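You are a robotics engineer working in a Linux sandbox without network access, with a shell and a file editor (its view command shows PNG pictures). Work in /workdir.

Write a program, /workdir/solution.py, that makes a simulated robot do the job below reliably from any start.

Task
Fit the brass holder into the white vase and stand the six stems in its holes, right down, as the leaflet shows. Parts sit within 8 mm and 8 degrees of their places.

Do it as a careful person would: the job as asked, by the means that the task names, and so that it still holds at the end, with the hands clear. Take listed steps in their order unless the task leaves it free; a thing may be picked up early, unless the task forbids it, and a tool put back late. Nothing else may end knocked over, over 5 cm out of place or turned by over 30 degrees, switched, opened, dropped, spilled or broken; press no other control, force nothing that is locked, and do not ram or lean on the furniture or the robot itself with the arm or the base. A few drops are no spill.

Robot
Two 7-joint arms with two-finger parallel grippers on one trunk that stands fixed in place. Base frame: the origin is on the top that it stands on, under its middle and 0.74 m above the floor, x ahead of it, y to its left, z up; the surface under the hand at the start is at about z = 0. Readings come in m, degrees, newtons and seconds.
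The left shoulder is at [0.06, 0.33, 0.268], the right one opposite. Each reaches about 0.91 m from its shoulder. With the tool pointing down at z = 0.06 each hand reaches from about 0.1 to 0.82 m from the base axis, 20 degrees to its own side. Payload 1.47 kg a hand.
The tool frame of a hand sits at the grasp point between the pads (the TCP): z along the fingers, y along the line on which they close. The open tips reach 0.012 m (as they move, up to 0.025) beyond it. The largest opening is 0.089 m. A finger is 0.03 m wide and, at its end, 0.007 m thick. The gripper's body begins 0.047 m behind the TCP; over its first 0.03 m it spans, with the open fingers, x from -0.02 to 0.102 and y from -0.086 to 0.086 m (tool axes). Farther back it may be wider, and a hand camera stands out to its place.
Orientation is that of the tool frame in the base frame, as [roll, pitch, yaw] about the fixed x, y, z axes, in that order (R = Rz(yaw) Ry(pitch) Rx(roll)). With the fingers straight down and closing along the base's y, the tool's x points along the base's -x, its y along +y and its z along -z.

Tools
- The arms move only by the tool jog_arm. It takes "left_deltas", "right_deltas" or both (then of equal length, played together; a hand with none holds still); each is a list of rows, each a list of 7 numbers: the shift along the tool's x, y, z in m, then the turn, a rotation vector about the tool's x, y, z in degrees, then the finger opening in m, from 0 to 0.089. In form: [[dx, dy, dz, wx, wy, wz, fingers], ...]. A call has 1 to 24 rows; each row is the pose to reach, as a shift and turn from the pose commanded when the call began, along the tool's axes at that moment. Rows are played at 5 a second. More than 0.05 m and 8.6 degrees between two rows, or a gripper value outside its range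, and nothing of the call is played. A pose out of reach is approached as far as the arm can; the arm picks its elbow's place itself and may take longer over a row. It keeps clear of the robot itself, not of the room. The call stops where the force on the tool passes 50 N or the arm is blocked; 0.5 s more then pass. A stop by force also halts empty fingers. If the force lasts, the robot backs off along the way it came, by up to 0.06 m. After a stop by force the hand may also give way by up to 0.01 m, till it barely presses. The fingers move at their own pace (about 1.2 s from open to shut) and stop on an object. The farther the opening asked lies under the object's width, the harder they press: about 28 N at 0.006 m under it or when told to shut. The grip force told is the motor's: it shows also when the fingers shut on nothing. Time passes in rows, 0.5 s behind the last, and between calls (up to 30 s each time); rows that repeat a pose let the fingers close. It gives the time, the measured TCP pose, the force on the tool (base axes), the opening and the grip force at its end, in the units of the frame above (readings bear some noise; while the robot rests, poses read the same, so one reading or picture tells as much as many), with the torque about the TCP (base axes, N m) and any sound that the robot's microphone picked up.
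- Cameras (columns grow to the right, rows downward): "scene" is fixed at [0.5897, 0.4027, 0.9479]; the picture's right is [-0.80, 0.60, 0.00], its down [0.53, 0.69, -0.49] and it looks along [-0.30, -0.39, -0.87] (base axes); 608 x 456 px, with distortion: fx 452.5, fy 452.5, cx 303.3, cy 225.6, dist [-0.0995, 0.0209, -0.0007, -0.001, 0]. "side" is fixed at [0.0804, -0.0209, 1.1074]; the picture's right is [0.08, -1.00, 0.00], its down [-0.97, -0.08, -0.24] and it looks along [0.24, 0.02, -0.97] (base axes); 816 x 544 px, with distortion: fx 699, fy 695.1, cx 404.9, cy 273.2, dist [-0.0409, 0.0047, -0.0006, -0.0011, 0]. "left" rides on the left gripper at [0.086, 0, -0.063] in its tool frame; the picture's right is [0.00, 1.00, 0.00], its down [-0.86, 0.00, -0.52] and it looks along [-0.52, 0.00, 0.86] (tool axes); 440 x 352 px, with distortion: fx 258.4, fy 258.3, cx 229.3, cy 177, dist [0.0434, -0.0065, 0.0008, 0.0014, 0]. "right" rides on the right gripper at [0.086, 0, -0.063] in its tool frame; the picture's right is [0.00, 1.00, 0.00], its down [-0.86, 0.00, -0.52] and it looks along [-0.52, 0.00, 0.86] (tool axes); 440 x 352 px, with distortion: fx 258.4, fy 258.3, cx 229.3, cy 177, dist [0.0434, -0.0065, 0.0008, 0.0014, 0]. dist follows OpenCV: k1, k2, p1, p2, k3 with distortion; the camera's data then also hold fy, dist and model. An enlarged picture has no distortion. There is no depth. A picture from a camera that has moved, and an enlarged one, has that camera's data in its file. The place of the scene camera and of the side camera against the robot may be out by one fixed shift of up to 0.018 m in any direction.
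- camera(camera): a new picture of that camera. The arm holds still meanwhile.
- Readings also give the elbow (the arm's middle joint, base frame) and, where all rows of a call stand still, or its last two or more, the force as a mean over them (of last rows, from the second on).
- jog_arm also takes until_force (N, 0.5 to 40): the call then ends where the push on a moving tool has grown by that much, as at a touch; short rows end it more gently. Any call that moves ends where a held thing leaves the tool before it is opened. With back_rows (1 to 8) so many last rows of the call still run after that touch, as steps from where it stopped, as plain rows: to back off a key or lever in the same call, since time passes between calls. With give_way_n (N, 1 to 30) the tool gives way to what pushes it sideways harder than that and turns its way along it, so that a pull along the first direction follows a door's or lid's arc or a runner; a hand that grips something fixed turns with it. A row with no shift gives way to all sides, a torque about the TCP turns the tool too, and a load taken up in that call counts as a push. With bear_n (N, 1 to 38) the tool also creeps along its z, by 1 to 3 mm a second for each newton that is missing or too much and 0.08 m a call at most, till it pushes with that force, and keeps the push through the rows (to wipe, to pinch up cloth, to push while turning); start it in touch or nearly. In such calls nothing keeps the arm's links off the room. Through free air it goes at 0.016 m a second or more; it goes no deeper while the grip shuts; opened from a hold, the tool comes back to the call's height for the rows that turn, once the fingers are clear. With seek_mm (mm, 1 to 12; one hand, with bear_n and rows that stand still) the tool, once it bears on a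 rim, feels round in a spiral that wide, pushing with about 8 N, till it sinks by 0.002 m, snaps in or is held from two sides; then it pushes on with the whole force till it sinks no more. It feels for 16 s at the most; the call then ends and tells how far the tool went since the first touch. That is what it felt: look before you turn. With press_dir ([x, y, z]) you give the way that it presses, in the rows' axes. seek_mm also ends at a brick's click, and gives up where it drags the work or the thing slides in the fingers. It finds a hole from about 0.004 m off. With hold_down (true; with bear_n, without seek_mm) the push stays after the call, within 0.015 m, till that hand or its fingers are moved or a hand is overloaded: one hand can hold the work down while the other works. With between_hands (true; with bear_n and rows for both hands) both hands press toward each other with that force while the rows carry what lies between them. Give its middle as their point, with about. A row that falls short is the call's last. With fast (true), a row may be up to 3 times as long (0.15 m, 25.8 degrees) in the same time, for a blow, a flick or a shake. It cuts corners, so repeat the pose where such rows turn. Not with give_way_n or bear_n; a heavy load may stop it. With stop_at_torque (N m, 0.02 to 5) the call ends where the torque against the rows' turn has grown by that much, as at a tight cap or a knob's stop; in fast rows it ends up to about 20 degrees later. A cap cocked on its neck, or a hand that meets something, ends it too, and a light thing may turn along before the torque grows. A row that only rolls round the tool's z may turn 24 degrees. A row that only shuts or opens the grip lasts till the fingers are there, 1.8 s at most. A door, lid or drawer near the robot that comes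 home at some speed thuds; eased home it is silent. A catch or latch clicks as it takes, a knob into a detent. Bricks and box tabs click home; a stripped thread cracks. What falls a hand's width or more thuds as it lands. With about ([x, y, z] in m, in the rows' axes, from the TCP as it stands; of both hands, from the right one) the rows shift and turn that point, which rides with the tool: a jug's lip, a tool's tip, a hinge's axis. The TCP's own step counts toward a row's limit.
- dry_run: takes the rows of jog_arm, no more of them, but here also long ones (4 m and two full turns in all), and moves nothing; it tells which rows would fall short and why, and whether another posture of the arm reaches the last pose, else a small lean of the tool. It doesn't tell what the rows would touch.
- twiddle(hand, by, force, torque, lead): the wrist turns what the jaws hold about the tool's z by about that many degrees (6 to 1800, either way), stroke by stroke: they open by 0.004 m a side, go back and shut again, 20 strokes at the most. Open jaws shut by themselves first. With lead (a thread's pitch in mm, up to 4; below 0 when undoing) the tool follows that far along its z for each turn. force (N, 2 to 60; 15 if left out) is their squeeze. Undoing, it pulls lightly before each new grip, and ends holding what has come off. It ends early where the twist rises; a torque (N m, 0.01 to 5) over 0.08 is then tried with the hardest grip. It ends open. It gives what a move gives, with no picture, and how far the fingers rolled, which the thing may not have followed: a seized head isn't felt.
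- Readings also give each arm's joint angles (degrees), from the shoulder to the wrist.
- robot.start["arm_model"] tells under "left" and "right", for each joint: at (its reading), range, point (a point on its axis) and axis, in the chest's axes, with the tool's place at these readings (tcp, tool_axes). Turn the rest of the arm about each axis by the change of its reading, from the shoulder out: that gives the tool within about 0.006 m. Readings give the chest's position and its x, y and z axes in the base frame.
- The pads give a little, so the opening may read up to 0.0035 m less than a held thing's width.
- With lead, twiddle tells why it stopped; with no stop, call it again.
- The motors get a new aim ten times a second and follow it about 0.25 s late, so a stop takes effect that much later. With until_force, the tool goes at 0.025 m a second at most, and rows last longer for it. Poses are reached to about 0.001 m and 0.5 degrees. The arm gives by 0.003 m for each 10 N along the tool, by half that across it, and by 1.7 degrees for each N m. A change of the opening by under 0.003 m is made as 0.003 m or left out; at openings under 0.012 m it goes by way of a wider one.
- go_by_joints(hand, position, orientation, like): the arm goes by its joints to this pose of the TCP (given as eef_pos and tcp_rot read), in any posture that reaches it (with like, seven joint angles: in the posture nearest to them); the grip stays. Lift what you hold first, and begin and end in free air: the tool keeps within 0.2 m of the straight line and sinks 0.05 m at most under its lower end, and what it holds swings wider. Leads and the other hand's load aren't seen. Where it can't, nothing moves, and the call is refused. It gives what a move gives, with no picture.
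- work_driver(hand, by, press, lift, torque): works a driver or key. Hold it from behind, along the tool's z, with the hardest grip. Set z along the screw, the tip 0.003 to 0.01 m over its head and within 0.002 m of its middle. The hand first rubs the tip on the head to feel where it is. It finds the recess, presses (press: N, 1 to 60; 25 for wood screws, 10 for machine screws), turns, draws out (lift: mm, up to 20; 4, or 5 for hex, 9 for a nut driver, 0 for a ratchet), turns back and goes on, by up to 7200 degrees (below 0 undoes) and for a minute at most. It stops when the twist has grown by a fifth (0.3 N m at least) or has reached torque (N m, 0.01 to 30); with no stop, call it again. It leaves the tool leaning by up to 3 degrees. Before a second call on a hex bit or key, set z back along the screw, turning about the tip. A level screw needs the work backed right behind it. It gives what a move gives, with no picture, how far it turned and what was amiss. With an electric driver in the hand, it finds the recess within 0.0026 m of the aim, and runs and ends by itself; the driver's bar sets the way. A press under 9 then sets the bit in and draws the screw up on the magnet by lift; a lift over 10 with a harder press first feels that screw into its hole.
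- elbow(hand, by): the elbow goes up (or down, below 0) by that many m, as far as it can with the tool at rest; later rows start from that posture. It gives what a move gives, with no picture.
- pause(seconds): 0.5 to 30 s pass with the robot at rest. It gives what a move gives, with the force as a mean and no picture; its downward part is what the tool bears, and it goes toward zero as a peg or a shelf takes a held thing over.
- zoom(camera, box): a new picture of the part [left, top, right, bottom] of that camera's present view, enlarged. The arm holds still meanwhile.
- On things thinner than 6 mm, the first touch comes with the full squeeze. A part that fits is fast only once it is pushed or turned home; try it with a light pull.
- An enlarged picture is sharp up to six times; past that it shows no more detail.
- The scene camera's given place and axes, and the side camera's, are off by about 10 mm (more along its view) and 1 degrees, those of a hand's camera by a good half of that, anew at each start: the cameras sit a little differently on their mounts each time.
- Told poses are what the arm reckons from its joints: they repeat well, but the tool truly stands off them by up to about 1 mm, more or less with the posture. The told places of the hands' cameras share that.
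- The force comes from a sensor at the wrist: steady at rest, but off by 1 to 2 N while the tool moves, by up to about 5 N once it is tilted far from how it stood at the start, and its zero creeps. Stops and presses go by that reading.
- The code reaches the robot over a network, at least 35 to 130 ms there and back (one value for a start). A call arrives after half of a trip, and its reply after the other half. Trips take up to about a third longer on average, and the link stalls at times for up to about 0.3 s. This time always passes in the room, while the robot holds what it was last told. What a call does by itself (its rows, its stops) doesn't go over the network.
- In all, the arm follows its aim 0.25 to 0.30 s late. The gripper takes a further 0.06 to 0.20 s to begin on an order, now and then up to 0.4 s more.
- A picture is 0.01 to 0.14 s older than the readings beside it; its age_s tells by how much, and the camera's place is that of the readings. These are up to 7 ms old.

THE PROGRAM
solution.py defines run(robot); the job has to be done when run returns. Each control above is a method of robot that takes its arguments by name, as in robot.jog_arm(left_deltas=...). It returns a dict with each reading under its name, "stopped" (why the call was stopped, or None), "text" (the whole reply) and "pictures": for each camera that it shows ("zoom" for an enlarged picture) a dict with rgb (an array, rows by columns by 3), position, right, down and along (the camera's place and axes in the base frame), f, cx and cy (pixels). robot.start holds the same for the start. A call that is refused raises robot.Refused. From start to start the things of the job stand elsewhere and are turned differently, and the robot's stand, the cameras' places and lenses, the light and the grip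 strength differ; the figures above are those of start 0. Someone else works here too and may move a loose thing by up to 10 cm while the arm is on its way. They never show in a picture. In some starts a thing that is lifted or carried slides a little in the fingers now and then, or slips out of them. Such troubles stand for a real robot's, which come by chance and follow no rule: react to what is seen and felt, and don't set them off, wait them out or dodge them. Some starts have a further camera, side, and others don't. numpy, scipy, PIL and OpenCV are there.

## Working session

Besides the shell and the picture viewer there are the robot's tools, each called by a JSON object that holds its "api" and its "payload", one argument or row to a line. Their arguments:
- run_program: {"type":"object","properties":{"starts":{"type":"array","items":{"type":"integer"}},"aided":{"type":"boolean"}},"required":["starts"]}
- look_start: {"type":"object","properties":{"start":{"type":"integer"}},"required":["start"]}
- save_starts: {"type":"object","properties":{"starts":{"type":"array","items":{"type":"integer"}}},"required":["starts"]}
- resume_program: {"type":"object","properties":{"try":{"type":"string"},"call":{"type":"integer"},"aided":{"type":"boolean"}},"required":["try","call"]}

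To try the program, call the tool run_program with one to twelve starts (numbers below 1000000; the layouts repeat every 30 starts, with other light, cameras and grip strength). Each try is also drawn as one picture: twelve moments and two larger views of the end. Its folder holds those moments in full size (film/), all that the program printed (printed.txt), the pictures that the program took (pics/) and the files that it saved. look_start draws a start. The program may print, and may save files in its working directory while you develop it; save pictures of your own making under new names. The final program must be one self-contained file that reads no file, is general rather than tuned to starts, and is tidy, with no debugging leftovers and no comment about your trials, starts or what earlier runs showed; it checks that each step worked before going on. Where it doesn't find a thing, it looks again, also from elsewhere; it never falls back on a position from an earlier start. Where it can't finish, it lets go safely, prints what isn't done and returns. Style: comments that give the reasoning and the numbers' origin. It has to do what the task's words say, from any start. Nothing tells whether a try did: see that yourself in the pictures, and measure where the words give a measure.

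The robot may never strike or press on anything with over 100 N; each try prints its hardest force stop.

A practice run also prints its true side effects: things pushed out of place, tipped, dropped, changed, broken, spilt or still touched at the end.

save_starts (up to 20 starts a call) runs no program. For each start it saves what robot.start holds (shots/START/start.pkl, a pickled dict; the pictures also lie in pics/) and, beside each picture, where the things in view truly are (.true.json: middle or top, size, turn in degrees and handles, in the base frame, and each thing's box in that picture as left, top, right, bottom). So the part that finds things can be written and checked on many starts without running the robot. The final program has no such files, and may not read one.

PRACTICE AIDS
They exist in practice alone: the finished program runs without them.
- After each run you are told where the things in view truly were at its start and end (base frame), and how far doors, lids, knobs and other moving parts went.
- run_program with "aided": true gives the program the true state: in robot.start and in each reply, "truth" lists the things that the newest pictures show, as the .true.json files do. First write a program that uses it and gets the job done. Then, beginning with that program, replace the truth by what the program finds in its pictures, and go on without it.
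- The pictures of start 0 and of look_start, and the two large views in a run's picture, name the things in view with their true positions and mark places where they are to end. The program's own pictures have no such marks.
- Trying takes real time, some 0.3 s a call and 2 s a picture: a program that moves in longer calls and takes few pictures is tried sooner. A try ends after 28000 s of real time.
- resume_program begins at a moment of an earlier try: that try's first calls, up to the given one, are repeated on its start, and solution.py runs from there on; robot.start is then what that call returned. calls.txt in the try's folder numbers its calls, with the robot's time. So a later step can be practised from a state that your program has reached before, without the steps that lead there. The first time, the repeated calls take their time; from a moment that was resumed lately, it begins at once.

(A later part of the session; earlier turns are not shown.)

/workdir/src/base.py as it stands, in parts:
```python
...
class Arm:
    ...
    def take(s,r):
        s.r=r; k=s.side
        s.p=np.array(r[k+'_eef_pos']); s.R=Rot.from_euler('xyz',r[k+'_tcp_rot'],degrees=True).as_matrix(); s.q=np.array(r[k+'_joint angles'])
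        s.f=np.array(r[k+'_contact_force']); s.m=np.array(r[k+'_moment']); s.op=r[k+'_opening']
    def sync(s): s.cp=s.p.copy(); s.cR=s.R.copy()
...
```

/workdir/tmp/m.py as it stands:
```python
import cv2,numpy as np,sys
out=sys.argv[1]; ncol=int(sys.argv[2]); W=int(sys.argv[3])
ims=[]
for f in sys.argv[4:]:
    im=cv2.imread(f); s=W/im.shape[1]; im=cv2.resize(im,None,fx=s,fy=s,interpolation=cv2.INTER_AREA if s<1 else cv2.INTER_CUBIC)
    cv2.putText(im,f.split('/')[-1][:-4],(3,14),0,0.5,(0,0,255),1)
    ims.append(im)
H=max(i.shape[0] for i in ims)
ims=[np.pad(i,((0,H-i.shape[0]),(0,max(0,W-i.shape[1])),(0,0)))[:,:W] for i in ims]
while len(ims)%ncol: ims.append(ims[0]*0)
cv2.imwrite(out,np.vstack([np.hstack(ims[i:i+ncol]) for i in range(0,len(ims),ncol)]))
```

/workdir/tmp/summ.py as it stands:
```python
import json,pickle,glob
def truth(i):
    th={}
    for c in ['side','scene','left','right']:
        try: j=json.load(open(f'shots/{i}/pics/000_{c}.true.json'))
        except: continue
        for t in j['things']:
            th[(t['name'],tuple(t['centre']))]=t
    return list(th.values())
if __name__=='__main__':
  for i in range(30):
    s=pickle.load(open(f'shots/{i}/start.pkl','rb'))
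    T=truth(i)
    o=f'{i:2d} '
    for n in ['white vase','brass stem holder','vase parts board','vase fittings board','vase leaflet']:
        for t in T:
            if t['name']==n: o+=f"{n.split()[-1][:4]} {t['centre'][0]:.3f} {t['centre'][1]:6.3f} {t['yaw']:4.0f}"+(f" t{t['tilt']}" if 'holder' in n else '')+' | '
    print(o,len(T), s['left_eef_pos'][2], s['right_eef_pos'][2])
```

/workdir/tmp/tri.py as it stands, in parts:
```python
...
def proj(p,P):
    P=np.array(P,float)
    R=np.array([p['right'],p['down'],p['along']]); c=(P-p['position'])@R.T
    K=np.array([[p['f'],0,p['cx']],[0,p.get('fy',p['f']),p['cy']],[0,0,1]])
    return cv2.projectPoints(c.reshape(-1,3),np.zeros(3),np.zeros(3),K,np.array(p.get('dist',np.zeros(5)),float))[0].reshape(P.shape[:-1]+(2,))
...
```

```bash
cd /workdir; cat > src/a_head.py <<'E'
import cv2
import numpy as np
from scipy import ndimage
from scipy.optimize import least_squares
from scipy.spatial.transform import Rotation

UP = np.array([0.0, 0.0, 1.0])
OPEN = 0.089


class Trouble(Exception):
    """A step did not work; the text says what was seen or felt."""


# ---------------------------------------------------------------- geometry

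def unit(v):
    v = np.asarray(v, float)
    return v / np.linalg.norm(v, axis=-1, keepdims=True)


def turn(axis, degrees):
    return Rotation.from_rotvec(unit(axis) * degrees, degrees=True).as_matrix()


def pose(position=(0, 0, 0), axes=np.eye(3)):
    T = np.eye(4)
    T[:3, :3], T[:3, 3] = axes, position
    return T


def apply(T, points):
    return np.asarray(points, float) @ T[:3, :3].T + T[:3, 3]


def inverse(T):
    return pose(-T[:3, :3].T @ T[:3, 3], T[:3, :3].T)


def shifted(T, by):
    return pose(T[:3, 3] + by, T[:3, :3])


def nudged(T, six):
    """T after a small shift and turn (m, radians) along its own axes."""
    return T @ pose(six[:3], Rotation.from_rotvec(six[3:]).as_matrix())


def angle_between(A, B):
    return np.degrees(Rotation.from_matrix(A[:3, :3].T @ B[:3, :3]).magnitude())


def between(A, B, share):
    w = Rotation.from_matrix(A[:3, :3].T @ B[:3, :3]).as_rotvec()
    return pose(A[:3, 3] + share * (B[:3, 3] - A[:3, 3]),
                A[:3, :3] @ Rotation.from_rotvec(share * w).as_matrix())


def heading(degrees):
    return np.array([np.cos(np.radians(degrees)), np.sin(np.radians(degrees)), 0.0])


def beads(a, b, radius, count):
    """Balls (x, y, z, radius) along a line."""
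    return np.c_[np.linspace(a, b, count), np.broadcast_to(radius, count)]


def carried(T, balls):
    return np.c_[apply(T, balls[:, :3]), balls[:, 3]]

E
cat > src/b_motion.py <<'E'

# ------------------------------------------------------------------ motion

def hand_balls(opening):
    """The gripper as balls in the tool frame, from the data sheet and side views of it."""
    pad, knuckle = opening / 2 + 0.004, 0.03 + 0.37 * opening
    pairs = [(0, pad, 0.003, 0.019), (0, knuckle, -0.04, 0.02),
             (0, 0.026, -0.075, 0.034), (0, 0.016, -0.115, 0.04)]
    singles = [(0, 0, -0.16, 0.05), (-0.038, 0, -0.103, 0.027),
               (0.09, 0, -0.077, 0.025), (0.058, 0, -0.105, 0.018)]
    return np.array(pairs + [(x, -y, z, r) for x, y, z, r in pairs] + singles)


class Chain:
    """One arm's joints (radians), for many postures at once."""

    def __init__(self, start, side):
        model = start["arm_model"][side]
        chest = pose(start["chest position"], np.array(start["chest axes"]).T)
        self.at = np.radians(model["at"])
        self.low, self.high = np.radians(model["range"]).T
        self.points = apply(chest, model["point"])
        self.axes = unit(np.array(model["axis"]) @ chest[:3, :3].T)
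        self.cross = np.cross(np.eye(3), self.axes[:, None, :])
        self.tool = chest @ pose(model["tcp"], Rotation.from_matrix(np.array(model["tool_axes"]).T).as_matrix())

    def forward(self, q):
        """Tool poses, and a point and the direction of every joint's axis."""
        q = np.atleast_2d(q)
        T = np.tile(np.eye(4), (len(q), 1, 1))
        points, axes = [], []
        for point, axis, K, a in zip(self.points, self.axes, self.cross, (q - self.at).T):
            points.append(T[:, :3, :3] @ point + T[:, :3, 3])
            axes.append(T[:, :3, :3] @ axis)
            step = np.tile(np.eye(4), (len(q), 1, 1))
            step[:, :3, :3] += np.sin(a)[:, None, None] * K + (1 - np.cos(a))[:, None, None] * (K @ K)
            step[:, :3, 3] = point - step[:, :3, :3] @ point
            T = T @ step
        return T @ self.tool, np.stack(points, 1), np.stack(axes, 1)

    def toward(self, q, goal, damping=1e-6):
        """The least joint motion toward a pose (as the robot jogs), the error and the Jacobian."""
        T, points, axes = self.forward(q)
        J = np.concatenate([np.cross(axes, T[:, None, :3, 3] - points), 0.3 * axes], 2).transpose(0, 2, 1)
        twist = Rotation.from_matrix(goal[:3, :3] @ T[:, :3, :3].transpose(0, 2, 1)).as_rotvec()
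        error = np.c_[goal[:3, 3] - T[:, :3, 3], 0.3 * twist]
        Jt = J.transpose(0, 2, 1)
        return (Jt @ np.linalg.solve(J @ Jt + damping * np.eye(6), error[..., None]))[..., 0], error, J

    def solve(self, goal, near, count, rng):
        """Postures that reach a pose, from seeds round `near` and all over the joints' ranges."""
        q = np.r_[[near], near + rng.normal(0, 0.7, (count // 2, 7)), rng.uniform(self.low, self.high, (count // 2, 7))]
        for i in range(45):
            q = np.clip(q, self.low + 0.12, self.high - 0.12)
            step, error, _ = self.toward(q, goal, 1e-3 if i < 35 else 1e-5)
            q = q + step / np.maximum(1, np.abs(step).max(1, keepdims=True) / 0.4)
        return q[np.linalg.norm(error, axis=1) < 3e-4]

    def links(self, q):
        """Tool poses, and balls that hold the upper arm (3), the forearm (5) and the wrist (3)."""
        T, points, axes = self.forward(q)
        wrist, z = points[:, 4], T[:, :3, 2]
        back = axes[:, 4] * np.sign(np.sum(axes[:, 4] * (points[:, 3] - wrist), 1, keepdims=True))
        centres = ([points[:, 1], (points[:, 1] + points[:, 2]) / 2, points[:, 3]]
                   + [wrist + back * d for d in (0.29, 0.22, 0.155, 0.10, 0.05)]
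                   + [wrist, T[:, :3, 3] - 0.255 * z, T[:, :3, 3] - 0.205 * z])
        radii = [0.115, 0.105, 0.115, 0.09, 0.07, 0.07, 0.08, 0.085, 0.09, 0.06, 0.052]
        return T, np.concatenate([np.stack(centres, 1), np.broadcast_to(radii, (len(T), 11))[..., None]], 2)


def gaps(a, b):
    """The least gap between two sets of balls, for each posture."""
    d = np.linalg.norm(a[..., :, None, :3] - b[..., None, :, :3], axis=-1)
    return (d - a[..., :, None, 3] - b[..., None, :, 3]).min((-1, -2))


class Room:
    """What the arms keep off: the table with its boards, the leaflet, the vase and its stems."""

    def __init__(self):
        self.leaflet = None
        self.things = {}
        # The camera mast and the arms' columns, from the start pictures.
        self.fixed = np.r_[beads((0, 0, 0.1), (-0.14, 0, 0.8), 0.04, 12), beads((0.05, 0, 0.07), (-0.05, 0, 0.07), 0.06, 3),
                           beads((0.06, 0.33, 0.04), (0.06, 0.33, 0.16), 0.075, 3),
                           beads((0.06, -0.33, 0.04), (0.06, -0.33, 0.16), 0.075, 3)]

    def clearance(self, balls, floor, skip=()):
        gap = np.minimum((balls[..., 2] - balls[..., 3]).min(-1) - floor, gaps(balls, self.fixed))
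        for name, thing in self.things.items():
            if name not in skip:
                gap = np.minimum(gap, gaps(balls, thing))
        if self.leaflet is not None:
            x, y, z = np.moveaxis(apply(inverse(self.leaflet), balls[..., :3]), -1, 0)
            # The leaflet is 0.42 m wide and 0.265 m high and leans back by 30 degrees; a wall stands behind it.
            sheet = np.maximum.reduce([-0.866 * x + 0.5 * z, np.abs(y) - 0.21, z - 0.265])
            gap = np.minimum(gap, (np.minimum(sheet, 0.2 - x) - balls[..., 3]).min(-1))
        return gap


class Arm:
    def __init__(self, robot, side, room):
        self.robot, self.side, self.room = robot, side, room
        self.chain = Chain(robot.start, side)
        self.rng = np.random.default_rng(0)
        self.other = None
        self.load = np.zeros((0, 4))
        self.grip = OPEN
        self.read(robot.start)
        self.aim = self.tool

    def read(self, reply):
        get = lambda name: np.array(reply[f"{self.side}_{name}"], float)
        self.tool = pose(get("eef_pos"), Rotation.from_euler("xyz", get("tcp_rot"), degrees=True).as_matrix())
        self.joints = np.radians(get("joint angles"))
        self.force, self.moment, self.opening = get("contact_force"), get("moment"), float(get("opening"))
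        self.reply = reply

    def balls(self):
        T, links = self.chain.links(self.joints)
        return np.r_[links[0], carried(T[0], np.r_[hand_balls(self.grip), self.load])]

    def clearance(self, q, close=False, load=None, grip=None):
        """The least gap to the room and the robot for each posture.

        With `close` the hand is at its work, so it may be next to the table and the things on it."""
        T, links = self.chain.links(q)
        hand = np.r_[hand_balls(self.grip if grip is None else grip), self.load if load is None else load]
        hand = np.concatenate([hand[:, :3] @ T[:, :3, :3].transpose(0, 2, 1) + T[:, None, :3, 3],
                               np.broadcast_to(hand[:, 3:], (len(T), len(hand), 1))], 2)
        # Stems on their rests reach up to 0.055 m.
        return np.minimum.reduce([
            self.room.clearance(links[:, 1:], 0.055) if False else self.room.clearance(links[:, 2:], 0.055),
            self.room.clearance(hand, -1, self.room.things) if close else self.room.clearance(hand, 0.055),
            gaps(np.concatenate([links, hand], 1), self.other.balls()),
            gaps(hand, links[:, :7]) + 0.02, gaps(links[:, 7:], links[:, :2]) + 0.02])

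    def postures(self, poses, near=None, close=True, load=None, grip=None, count=160):
        """Postures at the first pose from which the arm can jog through the others, best first, with their costs."""
        chain = self.chain
        near = self.joints if near is None else near
        first = q = chain.solve(poses[0], near, count, self.rng)
        if not len(q):
            return first, np.zeros(0)
        slack, ease, gap = (np.full(len(q), 9.0) for _ in range(3))
        for a, b in zip([poses[0]] + poses, poses):
            steps = 1 + int(max(np.linalg.norm(b[:3, 3] - a[:3, 3]) / 0.03, angle_between(a, b) / 8))
            for i in range(steps):
                for _ in range(2):
                    step, _, J = chain.toward(q, between(a, b, (i + 1) / steps))
                    q = q + np.clip(step, -0.5, 0.5)
                slack = np.minimum(slack, np.minimum(q - chain.low, chain.high - q).min(1))
                ease = np.minimum(ease, np.linalg.svd(J, compute_uv=False)[:, -1])
                gap = np.minimum(gap, self.clearance(q, close, load, grip))
        # Travel counts, and so does nearness to a joint's end, to a singular posture and to the room.
        cost = (np.linalg.norm((first - near) * [1.3, 1.3, 1, 1, 0.6, 0.6, 0.4], axis=1)
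                + 8 * np.maximum(0, 0.35 - slack) + 60 * np.maximum(0, 0.08 - ease) + 60 * np.maximum(0, 0.05 - gap)
                + 15 * np.maximum(0, 0.35 - chain.forward(first)[1][:, 3, 2]))
        order = [i for i in np.argsort(cost) if slack[i] > 0.08 and ease[i] > 0.025 and gap[i] > 0.005]
        return first[order], cost[order]

    def route(self, goal):
        """Via postures of a free path in joint space, or None."""
        ends = self.clearance(np.array([self.joints, goal]))

        def spare(a, b, gap_a, gap_b):
            """How much room is left on a leg; next to an end, as much as that end has will do."""
            reach = np.abs(b - a).max()
            s = np.linspace(0, 1, 3 + int(reach / 0.06))
            wanted = np.minimum.reduce([np.full(len(s), 0.035), gap_a - 0.004 + 0.06 * reach * s,
                                        gap_b - 0.004 + 0.06 * reach * (1 - s)])
            return (self.clearance(a + s[:, None] * (b - a)) - wanted).min()

        if spare(self.joints, goal, *ends) >= 0:
            return [goal]
        for spread in (0.3, 0.6, 1.0):
            via = self.joints + self.rng.uniform(0, 1, (300, 1)) * (goal - self.joints) + self.rng.normal(0, spread, (300, 7))
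            via = np.clip(via, self.chain.low + 0.2, self.chain.high - 0.2)
            via = via[self.clearance(via) > 0.05]
            length = np.linalg.norm(via - self.joints, axis=1) + np.linalg.norm(via - goal, axis=1)
            for q in via[np.argsort(length)[:40]]:
                if spare(self.joints, q, ends[0], 1) >= 0 and spare(q, goal, 1, ends[1]) >= 0:
                    return [q, goal]
        return None

    def swing(self, q, goal=None):
        """Go to a posture by the joints, in pieces short enough to stay on the planned line."""
        T, _, _ = self.chain.forward(between_joints := np.linspace(self.joints, q, 21))
        line = np.linspace(T[0, :3, 3], T[-1, :3, 3], 21)
        if np.abs(q - self.joints).max() > 2.0 or np.linalg.norm(T[:, :3, 3] - line, axis=1).max() > 0.1 \
                or T[:, 2, 3].min() < min(line[0, 2], line[-1, 2]) - 0.03:
            self.swing(between_joints[10])
            return self.swing(q, goal)
        goal = T[-1] if goal is None else goal
        try:
            reply = self.robot.go_by_joints(
                hand=self.side, position=goal[:3, 3].tolist(), like=np.degrees(q).tolist(),
                orientation=Rotation.from_matrix(goal[:3, :3]).as_euler("xyz", degrees=True).tolist())
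        except self.robot.Refused as why:
            raise Trouble(f"the {self.side} arm refused a move: {why}")
        self.read(reply)
        self.aim = goal
        log(self.side, "swing t", reply["t"], np.degrees(q).round(), "dq", np.degrees(self.joints - q).round(1), reply["stopped"])
        if np.linalg.norm(self.tool[:3, 3] - goal[:3, 3]) > 0.004 or angle_between(self.tool, goal) > 2:
            self.aim = self.tool
            raise Trouble(f"the {self.side} arm did not arrive: {reply['stopped']}")

    def travel(self, choices, close=True, load=None, grip=None):
        """Go to the start of the best of several lists of poses; tells which list that was."""
        found = []
        for i, poses in enumerate(choices):
            qs, costs = self.postures(poses, close=close, load=load, grip=grip)
            found += [(c, i, q) for c, q in zip(costs[:4], qs)]
        for cost, i, q in sorted(found, key=lambda f: f[0]):
            path = self.route(q)
            if path is not None:
                log(self.side, "travel choice", i, "cost", round(cost, 2), "legs", len(path))
                for via in path[:-1]:
                    self.swing(via)
                self.swing(q, choices[i][0])
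                return i
        raise Trouble(f"the {self.side} arm has no free way")

    def jog(self, goal=None, grip=None, step=0.03, rest=0, **options):
        """Move the tool along a straight line; tells why the move was stopped, or None."""
        goal = self.aim if goal is None else goal
        self.grip = self.grip if grip is None else grip
        count = 1 + int(max(np.linalg.norm(goal[:3, 3] - self.aim[:3, 3]) / step, angle_between(self.aim, goal) / 7))
        way = [between(self.aim, goal, (i + 1) / count) for i in range(count)] + [goal] * rest
        for i in range(0, len(way), 24):
            steps = [inverse(self.aim) @ T for T in way[i:i + 24]]
            rows = [[*S[:3, 3].tolist(), *Rotation.from_matrix(S[:3, :3]).as_rotvec(degrees=True).tolist(), self.grip]
                    for S in steps]
            reply = self.robot.jog_arm(**{f"{self.side}_deltas": rows}, **options)
            self.read(reply)
            self.aim = way[i:i + 24][-1]
            short = np.linalg.norm(self.tool[:3, 3] - self.aim[:3, 3]) > 0.003 or angle_between(self.tool, self.aim) > 1.5
            log(self.side, "jog t", reply["t"], self.tool[:3, 3].round(4), "err", ((self.tool[:3, 3] - goal[:3, 3]) * 1000).round(1),
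                "f", self.force, "m", self.moment, "op", self.opening, reply["stopped"])
            if reply["stopped"] or short or options.keys() & {"bear_n", "give_way_n"}:
                self.aim = self.tool
                return reply["stopped"] or ("fell short" if short else None)
        return None

E
cat > src/dev.py <<'E'

np.set_printoptions(suppress=True, linewidth=200)
def log(*a): print(*a)
E
cat > tmp/overlay.py <<'E'
import pickle,sys
exec(open('src/a_head.py').read()+open('src/b_motion.py').read()+open('src/dev.py').read())
sys.path.insert(0,'tmp')
from tri import proj
ims=[]
for i,cam in [(0,'side'),(6,'scene'),(3,'scene'),(5,'side')]:
    s=pickle.load(open(f'shots/{i}/start.pkl','rb'))
    class R: start=s
    room=Room(); p=s['pictures'][cam]; im=p['rgb'][:,:,::-1].copy()
    B=np.r_[Arm(R,'left',room).balls(),Arm(R,'right',room).balls(),room.fixed]
    for b in B:
        d=(b[:3]-p['position'])@p['along']
        if d<0.1: continue
        u,v=proj(p,b[:3]); 
        if abs(u)<2000 and abs(v)<2000: cv2.circle(im,(int(u),int(v)),int(p['f']*b[3]/d),(0,0,255),1)
    cv2.imwrite(f'tmp/o{i}.png',im)
E
python3 tmp/overlay.py; python3 tmp/m.py tmp/m1.png 2 816 tmp/o0.png tmp/o5.png tmp/o6.png tmp/o3.png
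```

```text
(no output)
```

View /workdir/tmp/m1.png

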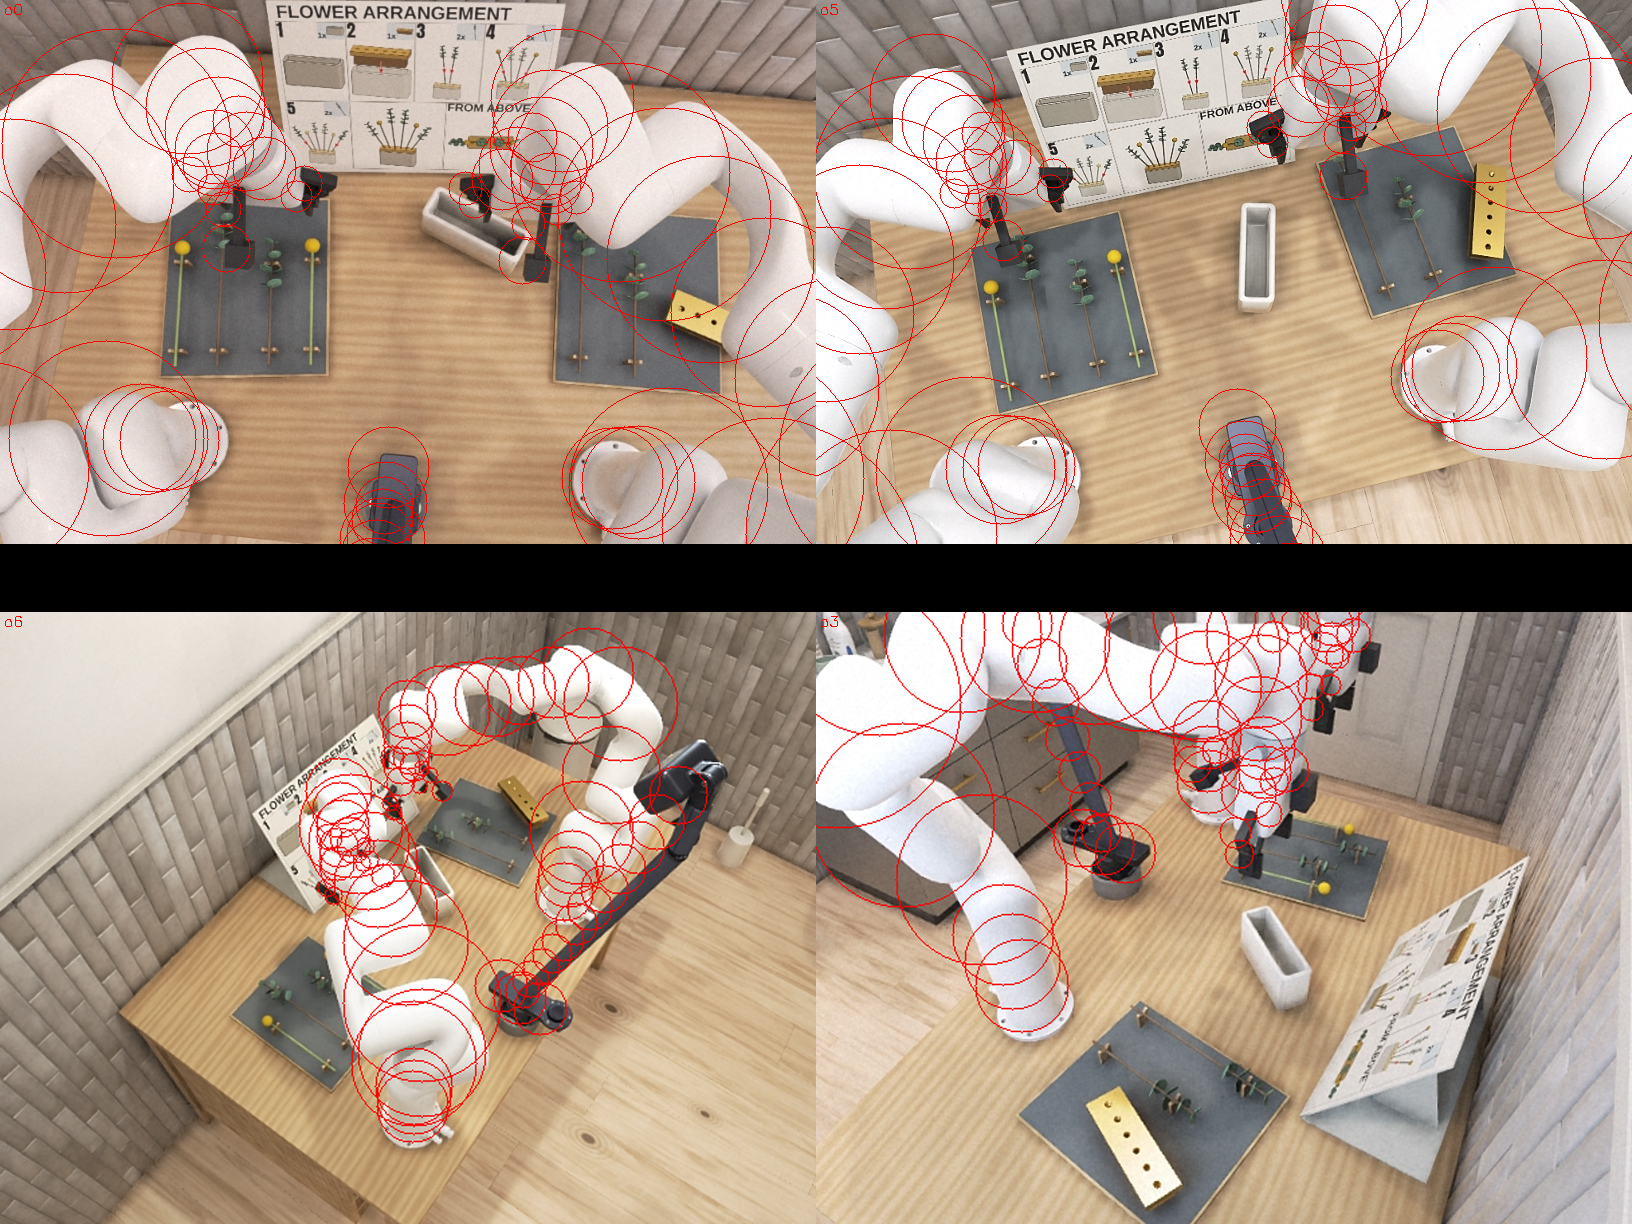

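```bash
cd /workdir; python3 - <<'E'
s=open('src/b_motion.py').read()
s=s.replace("self.room.clearance(links[:, 1:], 0.055) if False else self.room.clearance(links[:, 2:], 0.055)","self.room.clearance(links[:, 2:], 0.055)")
s=s.replace("self.room.clearance(hand, -1, self.room.things) if close else self.room.clearance(hand, 0.055)","self.room.clearance(hand, 0.055) if close is None else self.room.clearance(hand, -1, close)")
s=s.replace("close=False","close=None").replace("close=True","close=None")
s=s.replace("With `close` the hand is at its work, so it may be next to the table and the things on it.","At its work the hand may be next to the table and to the things named in `close`.")
open('src/b_motion.py','w').write(s)
E
cat > src/aided.py <<'E'

HOLES = [(-0.065, -32.5), (-0.039, -19.5), (-0.013, -6.5), (0.013, 6.5), (0.039, 19.5), (0.065, 32.5)]
LENGTH = {"long": 0.269, "flower": 0.205, "short": 0.204}
LEAN, HOLD = 40.0, 0.085
def grasp_in_stem(hold=HOLD):
    c, s = np.cos(np.radians(LEAN)), np.sin(np.radians(LEAN))
    R = np.array([[s, 0, -c], [0, -1, 0], [-c, 0, -s]]).T
    return pose(np.array([0, 0, hold]) - 0.012 * R[:, 2], R)
def frame(origin, z, x):
    z = unit(z); y = unit(np.cross(z, x)); return pose(origin, np.column_stack([np.cross(y, z), y, z]))
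def stem_balls(kind):
    n = LENGTH[kind]
    return np.r_[beads((0, 0, 0.005), (0, 0, n - 0.09), 0.008, 8), beads((0, 0, n - 0.075), (0, 0, n - 0.01), 0.02 if kind != 'flower' else 0.012, 4)]
def kind_of(n): return 'long' if 'long' in n else 'short' if 'short' in n else 'flower' if 'flower' in n else None
DOWN = np.diag([-1., 1, -1])
def park(arm):
    s = 1 if arm.side == 'left' else -1
    arm.travel([[pose((0.3, 0.5 * s, 0.36), turn(UP, y * s) @ DOWN)] for y in (60, 100)])
def truth(robot):
    return robot.camera(camera='scene')['truth']
def run(robot):
    room = Room(); L = Arm(robot, 'left', room); R = Arm(robot, 'right', room); L.other = R; R.other = L
    T0 = robot.start['truth']; get = lambda T, n: [t for t in T if n in t['name']][0]
    lf = get(T0, 'leaflet'); ax = heading(lf['yaw'] + 90)
    room.leaflet = frame(np.array([*lf['centre'][:2], 0]) - 0.0965 * ax, UP, ax)
    def vase(T):
        v = get(T, 'white'); V = frame([*v['centre'][:2], 0], UP, heading(v['yaw']))
        room.things['vase'] = carried(V, np.r_[beads((-0.06, 0, 0.07), (0.06, 0, 0.07), 0.04, 5)]); return V
    V = vase(T0)
    park(L)
    h = get(T0, 'holder'); H = frame([*h['centre'][:2], 0.055], UP, heading(h['yaw']))
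    G = [H @ pose((0, 0, 0.011), turn(UP, y) @ DOWN) for y in (0, 180)]
    i = R.travel([[shifted(g, 0.1 * UP), g] for g in G], close=())
    R.jog(G[i], rest=1); R.jog(grip=0.0); R.jog(shifted(G[i], 0.12 * UP))
    R.load = beads((-0.06, 0, 0.035), (0.06, 0, 0.035), 0.035, 5)
    G = [V @ pose((0, 0, 0.099 + 0.011), turn(UP, y) @ DOWN) for y in (0, 180)]
    i = R.travel([[shifted(g, 0.09 * UP), g] for g in G], close=('vase',))
    R.jog(shifted(G[i], 0.036 * UP), rest=1)
    R.jog(rest=4, bear_n=12, seek_mm=3); log(R.reply['text'][-400:])
    R.jog(grip=0.075); R.load = np.zeros((0, 4)); R.jog(shifted(R.aim, 0.08 * UP))
    T = truth(robot); log(get(T, 'white'), get(T, 'holder'))
    todo = [t for t in T0 if kind_of(t['name'])]
    free = list(range(6)); last = R
    for kind, holes in [('long', (2, 3)), ('flower', (1, 4)), ('short', (0, 5))]:
        for t in sorted([t for t in todo if kind_of(t['name']) == kind], key=lambda t: t['centre'][1]):
            arm = R if t['centre'][1] < -0.1 else L
            if last is not arm: park(last)
            last = arm
            d = heading(t['yaw'] + 90); S = frame(np.array(t['centre']) - d * LENGTH[kind] / 2, d, UP)
            g = S @ grasp_in_stem()
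            arm.jog(grip=0.03)
            arm.travel([[shifted(g, 0.08 * UP), g]], close=())
            robot.camera(camera=arm.side)
            arm.jog(g, rest=1); robot.camera(camera=arm.side); arm.jog(grip=0.0); robot.camera(camera=arm.side)
            arm.jog(shifted(g, 0.1 * UP)); robot.camera(camera=arm.side)
            arm.load = carried(inverse(grasp_in_stem()), stem_balls(kind))
            T = truth(robot); V = vase(T); h = get(T, 'holder'); log(get(T, 'white'), h)
            if heading(h['yaw']) @ V[:3, 0] < 0: h['yaw'] += 180
            H = frame([*h['centre'][:2], 0.099], UP, heading(h['yaw']))
            ch = []; ids = []
            for k in holes:
                if k in free:
                    for side in (1, -1):
                        x, a = HOLES[k]; M = H @ frame((x, 0, 0), turn((0, 1, 0), a) @ UP, (0, side, 0))
                        at = lambda n, z: M @ pose((n, 0, z)) @ grasp_in_stem()
                        ch.append([at(0.07, 0.03), at(0, 0.008), at(0, -0.04), at(0.07, -0.04)]); ids.append((k, M))
            i = arm.travel(ch, close=tuple(room.things)); k, M = ids[i]; free.remove(k)
            robot.camera(camera=arm.side)
            arm.jog(ch[i][1], rest=1); robot.camera(camera=arm.side); robot.zoom(camera=arm.side, box=[156, 0, 302, 117])
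            arm.jog(M @ pose((0, 0, -0.05)) @ grasp_in_stem(), step=0.004, until_force=4)
            log('DEPTH', kind, k, (inverse(M) @ arm.tool @ inverse(grasp_in_stem()))[:3, 3].round(4))
            robot.camera(camera=arm.side)
            arm.jog(grip=0.022); arm.load = np.zeros((0, 4)); arm.jog(shifted(arm.aim, 0.07 * M[:3, 0]))
            room.things[k] = carried(M @ pose((0, 0, -0.035)), stem_balls(kind))
    park(last)
    for t in truth(robot): log(t)
E
cat > tmp/mock.py <<'E'
import pickle,sys,time
src=''.join(open(f'src/{n}.py').read() for n in ['a_head','b_motion','dev','aided']); exec(src)
sys.path.insert(0,'tmp')
from summ import truth as TR
class Mock:
    class Refused(Exception): pass
    def __init__(s,i):
        s.start=pickle.load(open(f'shots/{i}/start.pkl','rb')); s.start['truth']=s.T=TR(i)
        s.c={k:Chain(s.start,k) for k in ['left','right']}; s.q={k:s.c[k].at.copy() for k in s.c}; s.n=0
    def rep(s):
        r={'t':0,'stopped':None,'text':'','truth':s.T}
        for k in s.c:
            T=s.c[k].forward(s.q[k])[0][0]
            r.update({k+'_eef_pos':T[:3,3],k+'_tcp_rot':Rotation.from_matrix(T[:3,:3]).as_euler('xyz',degrees=True),k+'_joint angles':np.degrees(s.q[k]),k+'_contact_force':[0,0,0],k+'_moment':[0,0,0],k+'_opening':0})
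        return r
    def camera(s,**k):
        v=[t for t in s.T if 'white' in t['name']][0]; T=[dict(t) for t in s.T]
        for t in T:
            if 'holder' in t['name']: t['centre']=v['centre']; t['yaw']=v['yaw']
        return {'truth':T}
    zoom=camera
    def go_by_joints(s,hand,position,orientation,like): s.q[hand]=np.radians(like); s.n+=1; return s.rep()
    def jog_arm(s,left_deltas=None,right_deltas=None,**kw):
        k='left' if left_deltas else 'right'; T=s.c[k].forward(s.q[k])[0][0]
        for r in left_deltas or right_deltas:
            g=T@pose(r[:3],Rotation.from_rotvec(r[3:6],degrees=True).as_matrix())
            for _ in range(4): s.q[k]=s.q[k]+s.c[k].toward(s.q[k],g)[0][0]
        return s.rep()
for i in map(int,sys.argv[1:]):
    out=[]
    def log(*a):
        if 'travel choice' in a: out.append(f'{a[0][0]}{a[2]}:{a[4]:.1f}'+'*'*(a[6]-1))
    t=time.time(); m=Mock(i)
    try: run(m); e='ok'
    except Trouble as x: e=str(x)
    print(i,e,m.n,round(time.time()-t),' '.join(out),flush=True)
E
export OMP_NUM_THREADS=1 OPENBLAS_NUM_THREADS=1; (python3 tmp/mock.py $(seq 0 14) > tmp/a.txt 2>&1 &  python3 tmp/mock.py $(seq 15 29) > tmp/b.txt 2>&1; wait); cat tmp/a.txt tmp/b.txt
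```

```text
Traceback (most recent call last):
  File "/workdir/tmp/mock.py", line 34, in <module>
    try: run(m); e='ok'
         ~~~^^^
  File "<string>", line 347, in run
  File "<string>", line 335, in park
  File "<string>", line 290, in travel
  File "<string>", line 273, in swing
  File "/workdir/tmp/mock.py", line 32, in log
    if 'travel choice' in a: out.append(f'{a[0][0]}{a[2]}:{a[4]:.1f}'+'*'*(a[6]-1))
       ^^^^^^^^^^^^^^^^^^^^
ValueError: The truth value of an array with more than one element is ambiguous. Use a.any() or a.all()
Traceback (most recent call last):
  File "/workdir/tmp/mock.py", line 34, in <module>
    try: run(m); e='ok'
         ~~~^^^
  File "<string>", line 347, in run
  File "<string>", line 335, in park
  File "<string>", line 290, in travel
  File "<string>", line 273, in swing
  File "/workdir/tmp/mock.py", line 32, in log
    if 'travel choice' in a: out.append(f'{a[0][0]}{a[2]}:{a[4]:.1f}'+'*'*(a[6]-1))
       ^^^^^^^^^^^^^^^^^^^^
ValueError: The truth value of an array with more than one element is ambiguous. Use a.any() or a.all()
```

```bash
cd /workdir; sed -i "s/if 'travel choice' in a:/if len(a)>1 and isinstance(a[1],str) and a[1]=='travel choice':/" tmp/mock.py; export OMP_NUM_THREADS=1 OPENBLAS_NUM_THREADS=1; (python3 tmp/mock.py $(seq 0 14) > tmp/a.txt 2>&1 &  python3 tmp/mock.py $(seq 15 29) > tmp/b.txt 2>&1; wait); cat tmp/a.txt tmp/b.txt
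```

```text
0 the left arm has no free way 19 2 l0:0.9 r1:1.4 r1:1.6 r0:2.9 r2:1.2* r1:2.2* l0:1.4 l0:2.5* l0:2.5* l2:1.5* l0:1.7*
1 ok 33 3 l0:0.9 r1:1.5 r1:1.4 r0:3.1 r0:1.7 r1:2.0* l0:1.6 l0:2.5 l0:2.7 l2:2.8 l0:1.2* l0:4.2* l1:2.6 r0:2.2 r0:1.8* r1:2.3* l0:2.0 l0:5.9 l0:1.8*
2 the left arm has no free way 31 3 l0:1.1 r1:1.4 r1:1.6 r0:1.2 r3:1.9 r1:2.1* l0:1.9 l1:2.6 l0:2.5* l1:1.9 l0:2.8* l1:3.3* l1:2.4 r0:2.3 r3:2.0* r1:2.3* l0:2.0
3 ok 35 3 l0:0.9 r1:1.1 r0:1.3 r0:1.7 r3:7.3* r0:2.0 l0:1.5 l0:1.8 l0:1.5* l0:1.4* l0:1.8 l0:6.1 l0:2.5* r0:1.1 r3:2.2* r0:2.5* l0:3.6 l0:2.0 l1:2.1
4 ok 40 4 l0:1.0 r1:1.4 r1:1.4 r0:1.8 r1:7.2* r1:1.9* l0:1.7 l1:1.8 l0:1.9* l3:1.4* l0:1.7 l1:7.9 l0:2.4* r0:3.0 r0:4.7* r1:2.5* l0:3.8 l1:1.8 l1:1.9
5 ok 34 3 l0:0.8 r0:1.3 r1:1.3 r0:1.8 r3:2.3 r1:2.4* l0:1.9 l1:2.0 l0:2.2 l1:1.8* l0:2.2 l1:4.7* l1:1.9 r0:2.3 r0:2.1* r1:2.0 l0:2.9 l1:6.1* l1:2.5*
6 ok 33 3 l0:1.0 r1:1.5 r0:1.2 r0:1.4 r0:2.1 r1:2.1* l0:2.4 l0:2.7 l0:2.9 l0:2.0* l0:2.2 l0:3.4 l0:1.9* r0:2.5 r3:2.5* r1:1.9 l0:2.0 l0:2.9* l1:2.1
7 the left arm has no free way 16 2 l0:0.9 r0:1.5 r1:1.3 r0:1.8 r1:1.9* r1:2.6 l0:1.6 l1:4.7* l0:2.3 l3:1.7 l0:3.0*
8 ok 40 4 l0:0.9 r1:1.7 r0:1.4 r0:2.1 r3:1.7* r1:2.1* l0:1.7 l1:2.0 l0:1.9* l3:1.3* l0:1.6* l1:2.2 l1:2.8 r0:2.5 r3:1.8* r1:2.4* l0:1.7 l1:1.9 l1:2.8
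9 the left arm has no free way 32 4 l0:1.0 r0:1.2 r1:1.4 r0:1.4 r0:1.2* r1:1.9* l0:1.8 l0:1.5* l0:1.1* l2:1.1* l0:1.5* l0:2.4* l1:2.2* r0:1.1 r2:2.6* r1:2.2* l0:2.2
10 the left arm has no free way 10 1 l0:1.1 r1:1.2 r0:1.3 r0:3.9* r0:1.0 r0:1.3 l0:2.1
11 the left arm has no free way 37 3 l0:0.9 r1:1.3 r1:1.2 r0:2.5 r0:1.9 r1:2.0 l0:1.3 l1:6.6* l0:3.6* l1:2.6* l0:2.5* l0:9.1* l1:3.2* r0:1.2 r0:2.3* r1:2.6 l0:2.4
12 the left arm has no free way 18 2 l0:0.9 r0:1.3 r1:1.6 r0:1.9 r0:2.3* r1:2.9 l0:1.4 l1:1.7* l0:1.9* l3:1.7* l0:1.8
13 ok 35 3 l0:1.0 r0:1.5 r0:1.4 r0:1.8 r0:1.4* r1:2.2* l0:2.2 l0:1.5* l0:1.1* l2:1.0* l0:1.4* l0:3.5* l1:2.1* r0:1.2 r1:2.7* r1:1.4 l0:1.9 l0:2.1 l1:2.4*
14 ok 44 3 l0:0.9 r0:1.7 r0:1.6 r0:2.2 r0:1.9* r1:2.0 l0:2.2 l1:1.9 l0:1.7* l3:2.0* l0:2.1* l1:2.3 l1:2.7 r0:1.1 r0:2.1 r1:2.1 l0:1.6 l1:4.6* l0:2.5
15 the left arm has no free way 9 1 l0:0.9 r0:1.6 r0:1.5 r0:2.2 r1:4.8* r1:1.8* l0:2.1
16 ok 40 3 l0:1.1 r1:1.3 r0:1.3 r0:1.6 r0:2.0 r1:2.4* l0:2.2 l0:1.8 l0:1.8* l2:1.7* l0:2.2* l0:2.9* l0:2.5 r0:2.5 r3:2.1* r1:2.1 l0:1.7 l0:4.5* l0:2.4
17 ok 37 3 l0:1.0 r1:1.5 r1:1.4 r0:2.1* r0:2.0* r1:2.2* l0:1.8 l0:1.8 l0:1.6* l2:1.6* l0:2.1* l0:2.6* l1:1.9 r0:2.5 r3:2.0 r1:2.0 l0:1.7 l0:3.9* l0:2.5
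18 ok 34 4 l0:1.0 r1:1.3 r0:1.4 r0:3.0 r1:1.5* r1:2.2* l0:1.7 l1:3.0* l0:1.9* l1:1.5* l0:1.9* l1:4.4* l1:2.2* r0:1.2 r2:1.4* r1:1.5 l0:2.0 l1:3.1* l1:2.3*
19 ok 39 3 l0:1.5 r1:0.9 r1:1.0 r0:1.3 r3:1.9 r1:2.0* l0:2.0 l1:1.8 l0:1.6 l1:1.7* l0:2.8* l1:2.9 l1:3.0* r0:2.3 r0:2.1* r1:1.8 l0:1.6 l1:2.3* l0:2.6
20 the left arm has no free way 21 2 l0:1.1 r1:1.2 r0:1.1* r0:1.0 r0:3.3 r1:1.9 l0:1.8 l0:4.3 l0:2.1* l0:1.3* l0:3.1
21 ok 34 3 l0:1.1 r1:1.5 r1:1.8 r0:3.8 r0:1.3* r1:2.2* l0:2.2 l0:1.3* l0:1.3* l2:1.2* l0:1.4* l0:2.7* l1:2.0* r0:1.2 r1:1.5* r1:1.4 l0:2.4 l0:2.1* l0:2.2
22 ok 41 3 l0:0.8 r1:1.4 r1:1.3 r0:2.3 r1:2.6 r1:1.9 l0:2.1 l1:2.1 l0:1.6 l3:1.5* l0:1.9 l1:6.0 l0:2.7* r0:2.3 r0:4.7* r1:2.8* l0:3.9 l1:1.5 l1:2.3
23 ok 37 3 l0:1.0 r1:1.4 r1:1.3 r0:1.8* r3:1.1 r0:1.6 l0:1.9 l0:3.9* l0:1.8* l2:2.4* l0:2.4 l0:3.9* l1:2.9 r0:1.2 r3:1.2 r0:1.8 l0:1.7 l0:3.2* l0:2.5
24 ok 40 3 l0:1.1 r1:0.9 r1:1.4 r0:0.7 r0:1.8* r1:2.0 l0:2.4 l1:3.1 l0:2.7* l1:1.9* l0:2.9 l1:3.2* l1:2.9* r0:1.1 r3:2.4* r1:2.3* l0:1.7 l1:3.4 l1:2.7*
25 the right arm has no free way 24 3 l0:0.8 r0:2.9 r0:1.7 r0:2.9 r2:3.6 r1:1.8 l0:1.1 l0:2.1 l0:1.7 l0:1.4 l0:2.1 l0:6.8 l0:2.6* r0:2.8
26 the right arm has no free way 4 0 l0:1.0 r0:1.0 r0:1.1*
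27 the left arm has no free way 19 2 l0:0.9 r0:1.0 r0:1.1 r0:1.8 r3:3.4* r1:2.1 l0:1.7 l0:1.9 l0:1.6 l0:1.6* l0:2.0
28 ok 37 3 l0:0.9 r0:1.6 r1:1.3 r0:1.6 r1:2.4 r1:2.0* l0:1.4 l1:1.8 l0:1.5 l3:2.1* l0:2.6 l1:2.9 l0:1.9 r0:2.5 r0:2.2* r1:2.0 l0:3.5* l1:2.9* l0:2.6
29 ok 29 3 l0:1.1 r1:0.8 r1:1.2 r0:2.1 r3:1.4* r1:2.2* l0:2.2 l1:1.6* l0:1.1* l1:1.4* l0:2.1* l1:4.0* l0:2.6 r0:1.2 r2:1.5* r1:1.5 l0:1.4 l1:2.5 l0:2.2
```

```bash
cd /workdir; cat >> tmp/mock.py <<'E'
E
python3 - <<'E'
s=open('/workdir/src/b_motion.py').read()
s=s.replace("        order = [i for i in np.argsort(cost) if slack[i]","        DBG.append((len(q), [(np.degrees(first[i]).round().tolist(), round(slack[i], 2), round(ease[i], 3), round(gap[i], 3)) for i in np.argsort(cost)[:2]]))\n        order = [i for i in np.argsort(cost) if slack[i]")
s=s.replace("        found = []\n        for i, poses","        found = []\n        DBG.clear()\n        for i, poses")
open('/workdir/src/b_motion.py','w').write(s)
s=open('/workdir/tmp/mock.py').read()
s=s.replace("except Trouble as x: e=str(x)","except Trouble as x: e=str(x); [print('   ',str(d).replace('np.float64','')) for d in DBG]")
open('/workdir/tmp/mock.py','w').write(s)
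E
echo "DBG=[]" >> src/dev.py; export OMP_NUM_THREADS=1 OPENBLAS_NUM_THREADS=1; python3 tmp/mock.py 0 2 7 9 10 11 12 15 20 25 26 27
```

```text
    (89, [([107.0, 4.0, -33.0, 128.0, -70.0, 48.0, -89.0], (0.84), (0.085), (-0.008)), ([108.0, 4.0, -35.0, 128.0, -70.0, 48.0, -89.0], (0.84), (0.084), (-0.008))])
0 the left arm has no free way 19 2 l0:0.9 r1:1.4 r1:1.6 r0:2.9 r2:1.2* r1:2.2* l0:1.4 l0:2.5* l0:2.5* l2:1.5* l0:1.7*
    (24, [([17.0, 49.0, 12.0, 65.0, 48.0, 80.0, 109.0], (1.1), (0.067), (-0.001)), ([23.0, 49.0, 2.0, 64.0, 56.0, 84.0, 107.0], (1.1), (0.067), (-0.001))])
2 the left arm has no free way 31 3 l0:1.1 r1:1.4 r1:1.6 r0:1.2 r3:1.9 r1:2.1* l0:1.9 l1:2.6 l0:2.5* l1:1.9 l0:2.8* l1:3.3* l1:2.4 r0:2.3 r3:2.0* r1:2.3* l0:2.0
    (38, [([120.0, 24.0, -33.0, 104.0, -41.0, 72.0, -87.0], (0.97), (0.109), (-0.039)), ([118.0, 24.0, -32.0, 104.0, -42.0, 72.0, -86.0], (0.99), (0.11), (-0.039))])
7 the left arm has no free way 16 2 l0:0.9 r0:1.5 r1:1.3 r0:1.8 r1:1.9* r1:2.6 l0:1.6 l1:4.7* l0:2.3 l3:1.7 l0:3.0*
    (62, [([117.0, 25.0, -42.0, 111.0, -58.0, 45.0, -106.0], (1.0), (0.09), (-0.117)), ([116.0, 25.0, -42.0, 111.0, -58.0, 46.0, -106.0], (1.01), (0.09), (-0.117))])
9 the left arm has no free way 32 3 l0:1.0 r0:1.2 r1:1.4 r0:1.4 r0:1.2* r1:1.9* l0:1.8 l0:1.5* l0:1.1* l2:1.1* l0:1.5* l0:2.4* l1:2.2* r0:1.1 r2:2.6* r1:2.2* l0:2.2
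    (64, [([-28.0, 51.0, 84.0, 129.0, -37.0, 14.0, 144.0], (0.47), (0.086), (-0.016)), ([-27.0, 39.0, 85.0, 131.0, 2.0, 10.0, 115.0], (0.86), (0.118), (-0.024))])
10 the left arm has no free way 10 1 l0:1.1 r1:1.2 r0:1.3 r0:3.9* r0:1.0 r0:1.3 l0:2.1
    (97, [([78.0, 63.0, 16.0, 35.0, -31.0, 139.0, 20.0], (0.66), (0.025), (-0.055)), ([78.0, 62.0, 15.0, 35.0, -30.0, 139.0, 20.0], (0.66), (0.025), (-0.055))])
    (14, [([45.0, -49.0, 64.0, 162.0, 151.0, -11.0, 49.0], (0.22), (0.072), (-0.05)), ([43.0, -50.0, 59.0, 160.0, 165.0, -10.0, 29.0], (0.08), (0.076), (-0.044))])
11 the left arm has no free way 37 3 l0:0.9 r1:1.3 r1:1.2 r0:2.5 r0:1.9 r1:2.0 l0:1.3 l1:6.6* l0:3.6* l1:2.6* l0:2.5* l0:9.1* l1:3.2* r0:1.2 r0:2.3* r1:2.6 l0:2.4
    (35, [([156.0, -68.0, -102.0, 76.0, -13.0, 81.0, 115.0], (0.27), (0.081), (-0.002)), ([42.0, 46.0, -40.0, 72.0, 69.0, 108.0, 75.0], (1.23), (0.083), (-0.002))])
12 the left arm has no free way 18 2 l0:0.9 r0:1.3 r1:1.6 r0:1.9 r0:2.3* r1:2.9 l0:1.4 l1:1.7* l0:1.9* l3:1.7* l0:1.8
    (101, [([118.0, 17.0, -40.0, 112.0, -44.0, 65.0, -73.0], (1.0), (0.106), (-0.006)), ([119.0, 17.0, -40.0, 112.0, -44.0, 65.0, -73.0], (0.99), (0.106), (-0.006))])
15 the left arm has no free way 9 1 l0:0.9 r0:1.6 r0:1.5 r0:2.2 r1:4.8* r1:1.8* l0:2.1
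20 the left arm has no free way 21 2 l0:1.1 r1:1.2 r0:1.1* r0:1.0 r0:3.3 r1:1.9 l0:1.8 l0:4.3 l0:2.1* l0:1.3* l0:3.1
    (69, [([38.0, 63.0, 52.0, 46.0, -27.0, 140.0, 61.0], (0.66), (0.046), (-0.059)), ([39.0, 63.0, 50.0, 46.0, -26.0, 140.0, 60.0], (0.67), (0.046), (-0.06))])
    (95, [([128.0, -30.0, -19.0, 160.0, -66.0, 81.0, -86.0], (0.22), (0.099), (-0.027)), ([127.0, -29.0, -19.0, 160.0, -66.0, 81.0, -86.0], (0.22), (0.1), (-0.027))])
    (73, [([41.0, 48.0, -36.0, 67.0, 22.0, 130.0, -45.0], (0.83), (0.08), (-0.036)), ([40.0, 47.0, -34.0, 67.0, 22.0, 130.0, -45.0], (0.84), (0.081), (-0.036))])
    (14, [([58.0, -71.0, -63.0, 157.0, 157.0, -33.0, -4.0], (0.25), (0.095), (-0.01)), ([56.0, -68.0, -65.0, 156.0, 163.0, -32.0, -11.0], (0.21), (0.097), (-0.01))])
25 the right arm has no free way 24 2 l0:0.8 r0:2.9 r0:1.7 r0:2.9 r2:3.6 r1:1.8 l0:1.1 l0:2.1 l0:1.7 l0:1.4 l0:2.1 l0:6.8 l0:2.6* r0:2.8
    (86, [([99.0, -41.0, -91.0, 132.0, -23.0, 90.0, -143.0], (0.56), (0.101), (-0.005)), ([99.0, -43.0, -91.0, 132.0, -24.0, 90.0, -141.0], (0.58), (0.105), (-0.005))])
26 the right arm has no free way 4 0 l0:1.0 r0:1.0 r0:1.1*
    (22, [([42.0, 52.0, -39.0, 61.0, 72.0, 109.0, 79.0], (1.12), (0.069), (-0.005)), ([30.0, 47.0, -14.0, 63.0, 56.0, 100.0, 83.0], (1.15), (0.071), (-0.005))])
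27 the left arm has no free way 19 2 l0:0.9 r0:1.0 r0:1.1 r0:1.8 r3:3.4* r1:2.1 l0:1.7 l0:1.9 l0:1.6 l0:1.6* l0:2.0
```

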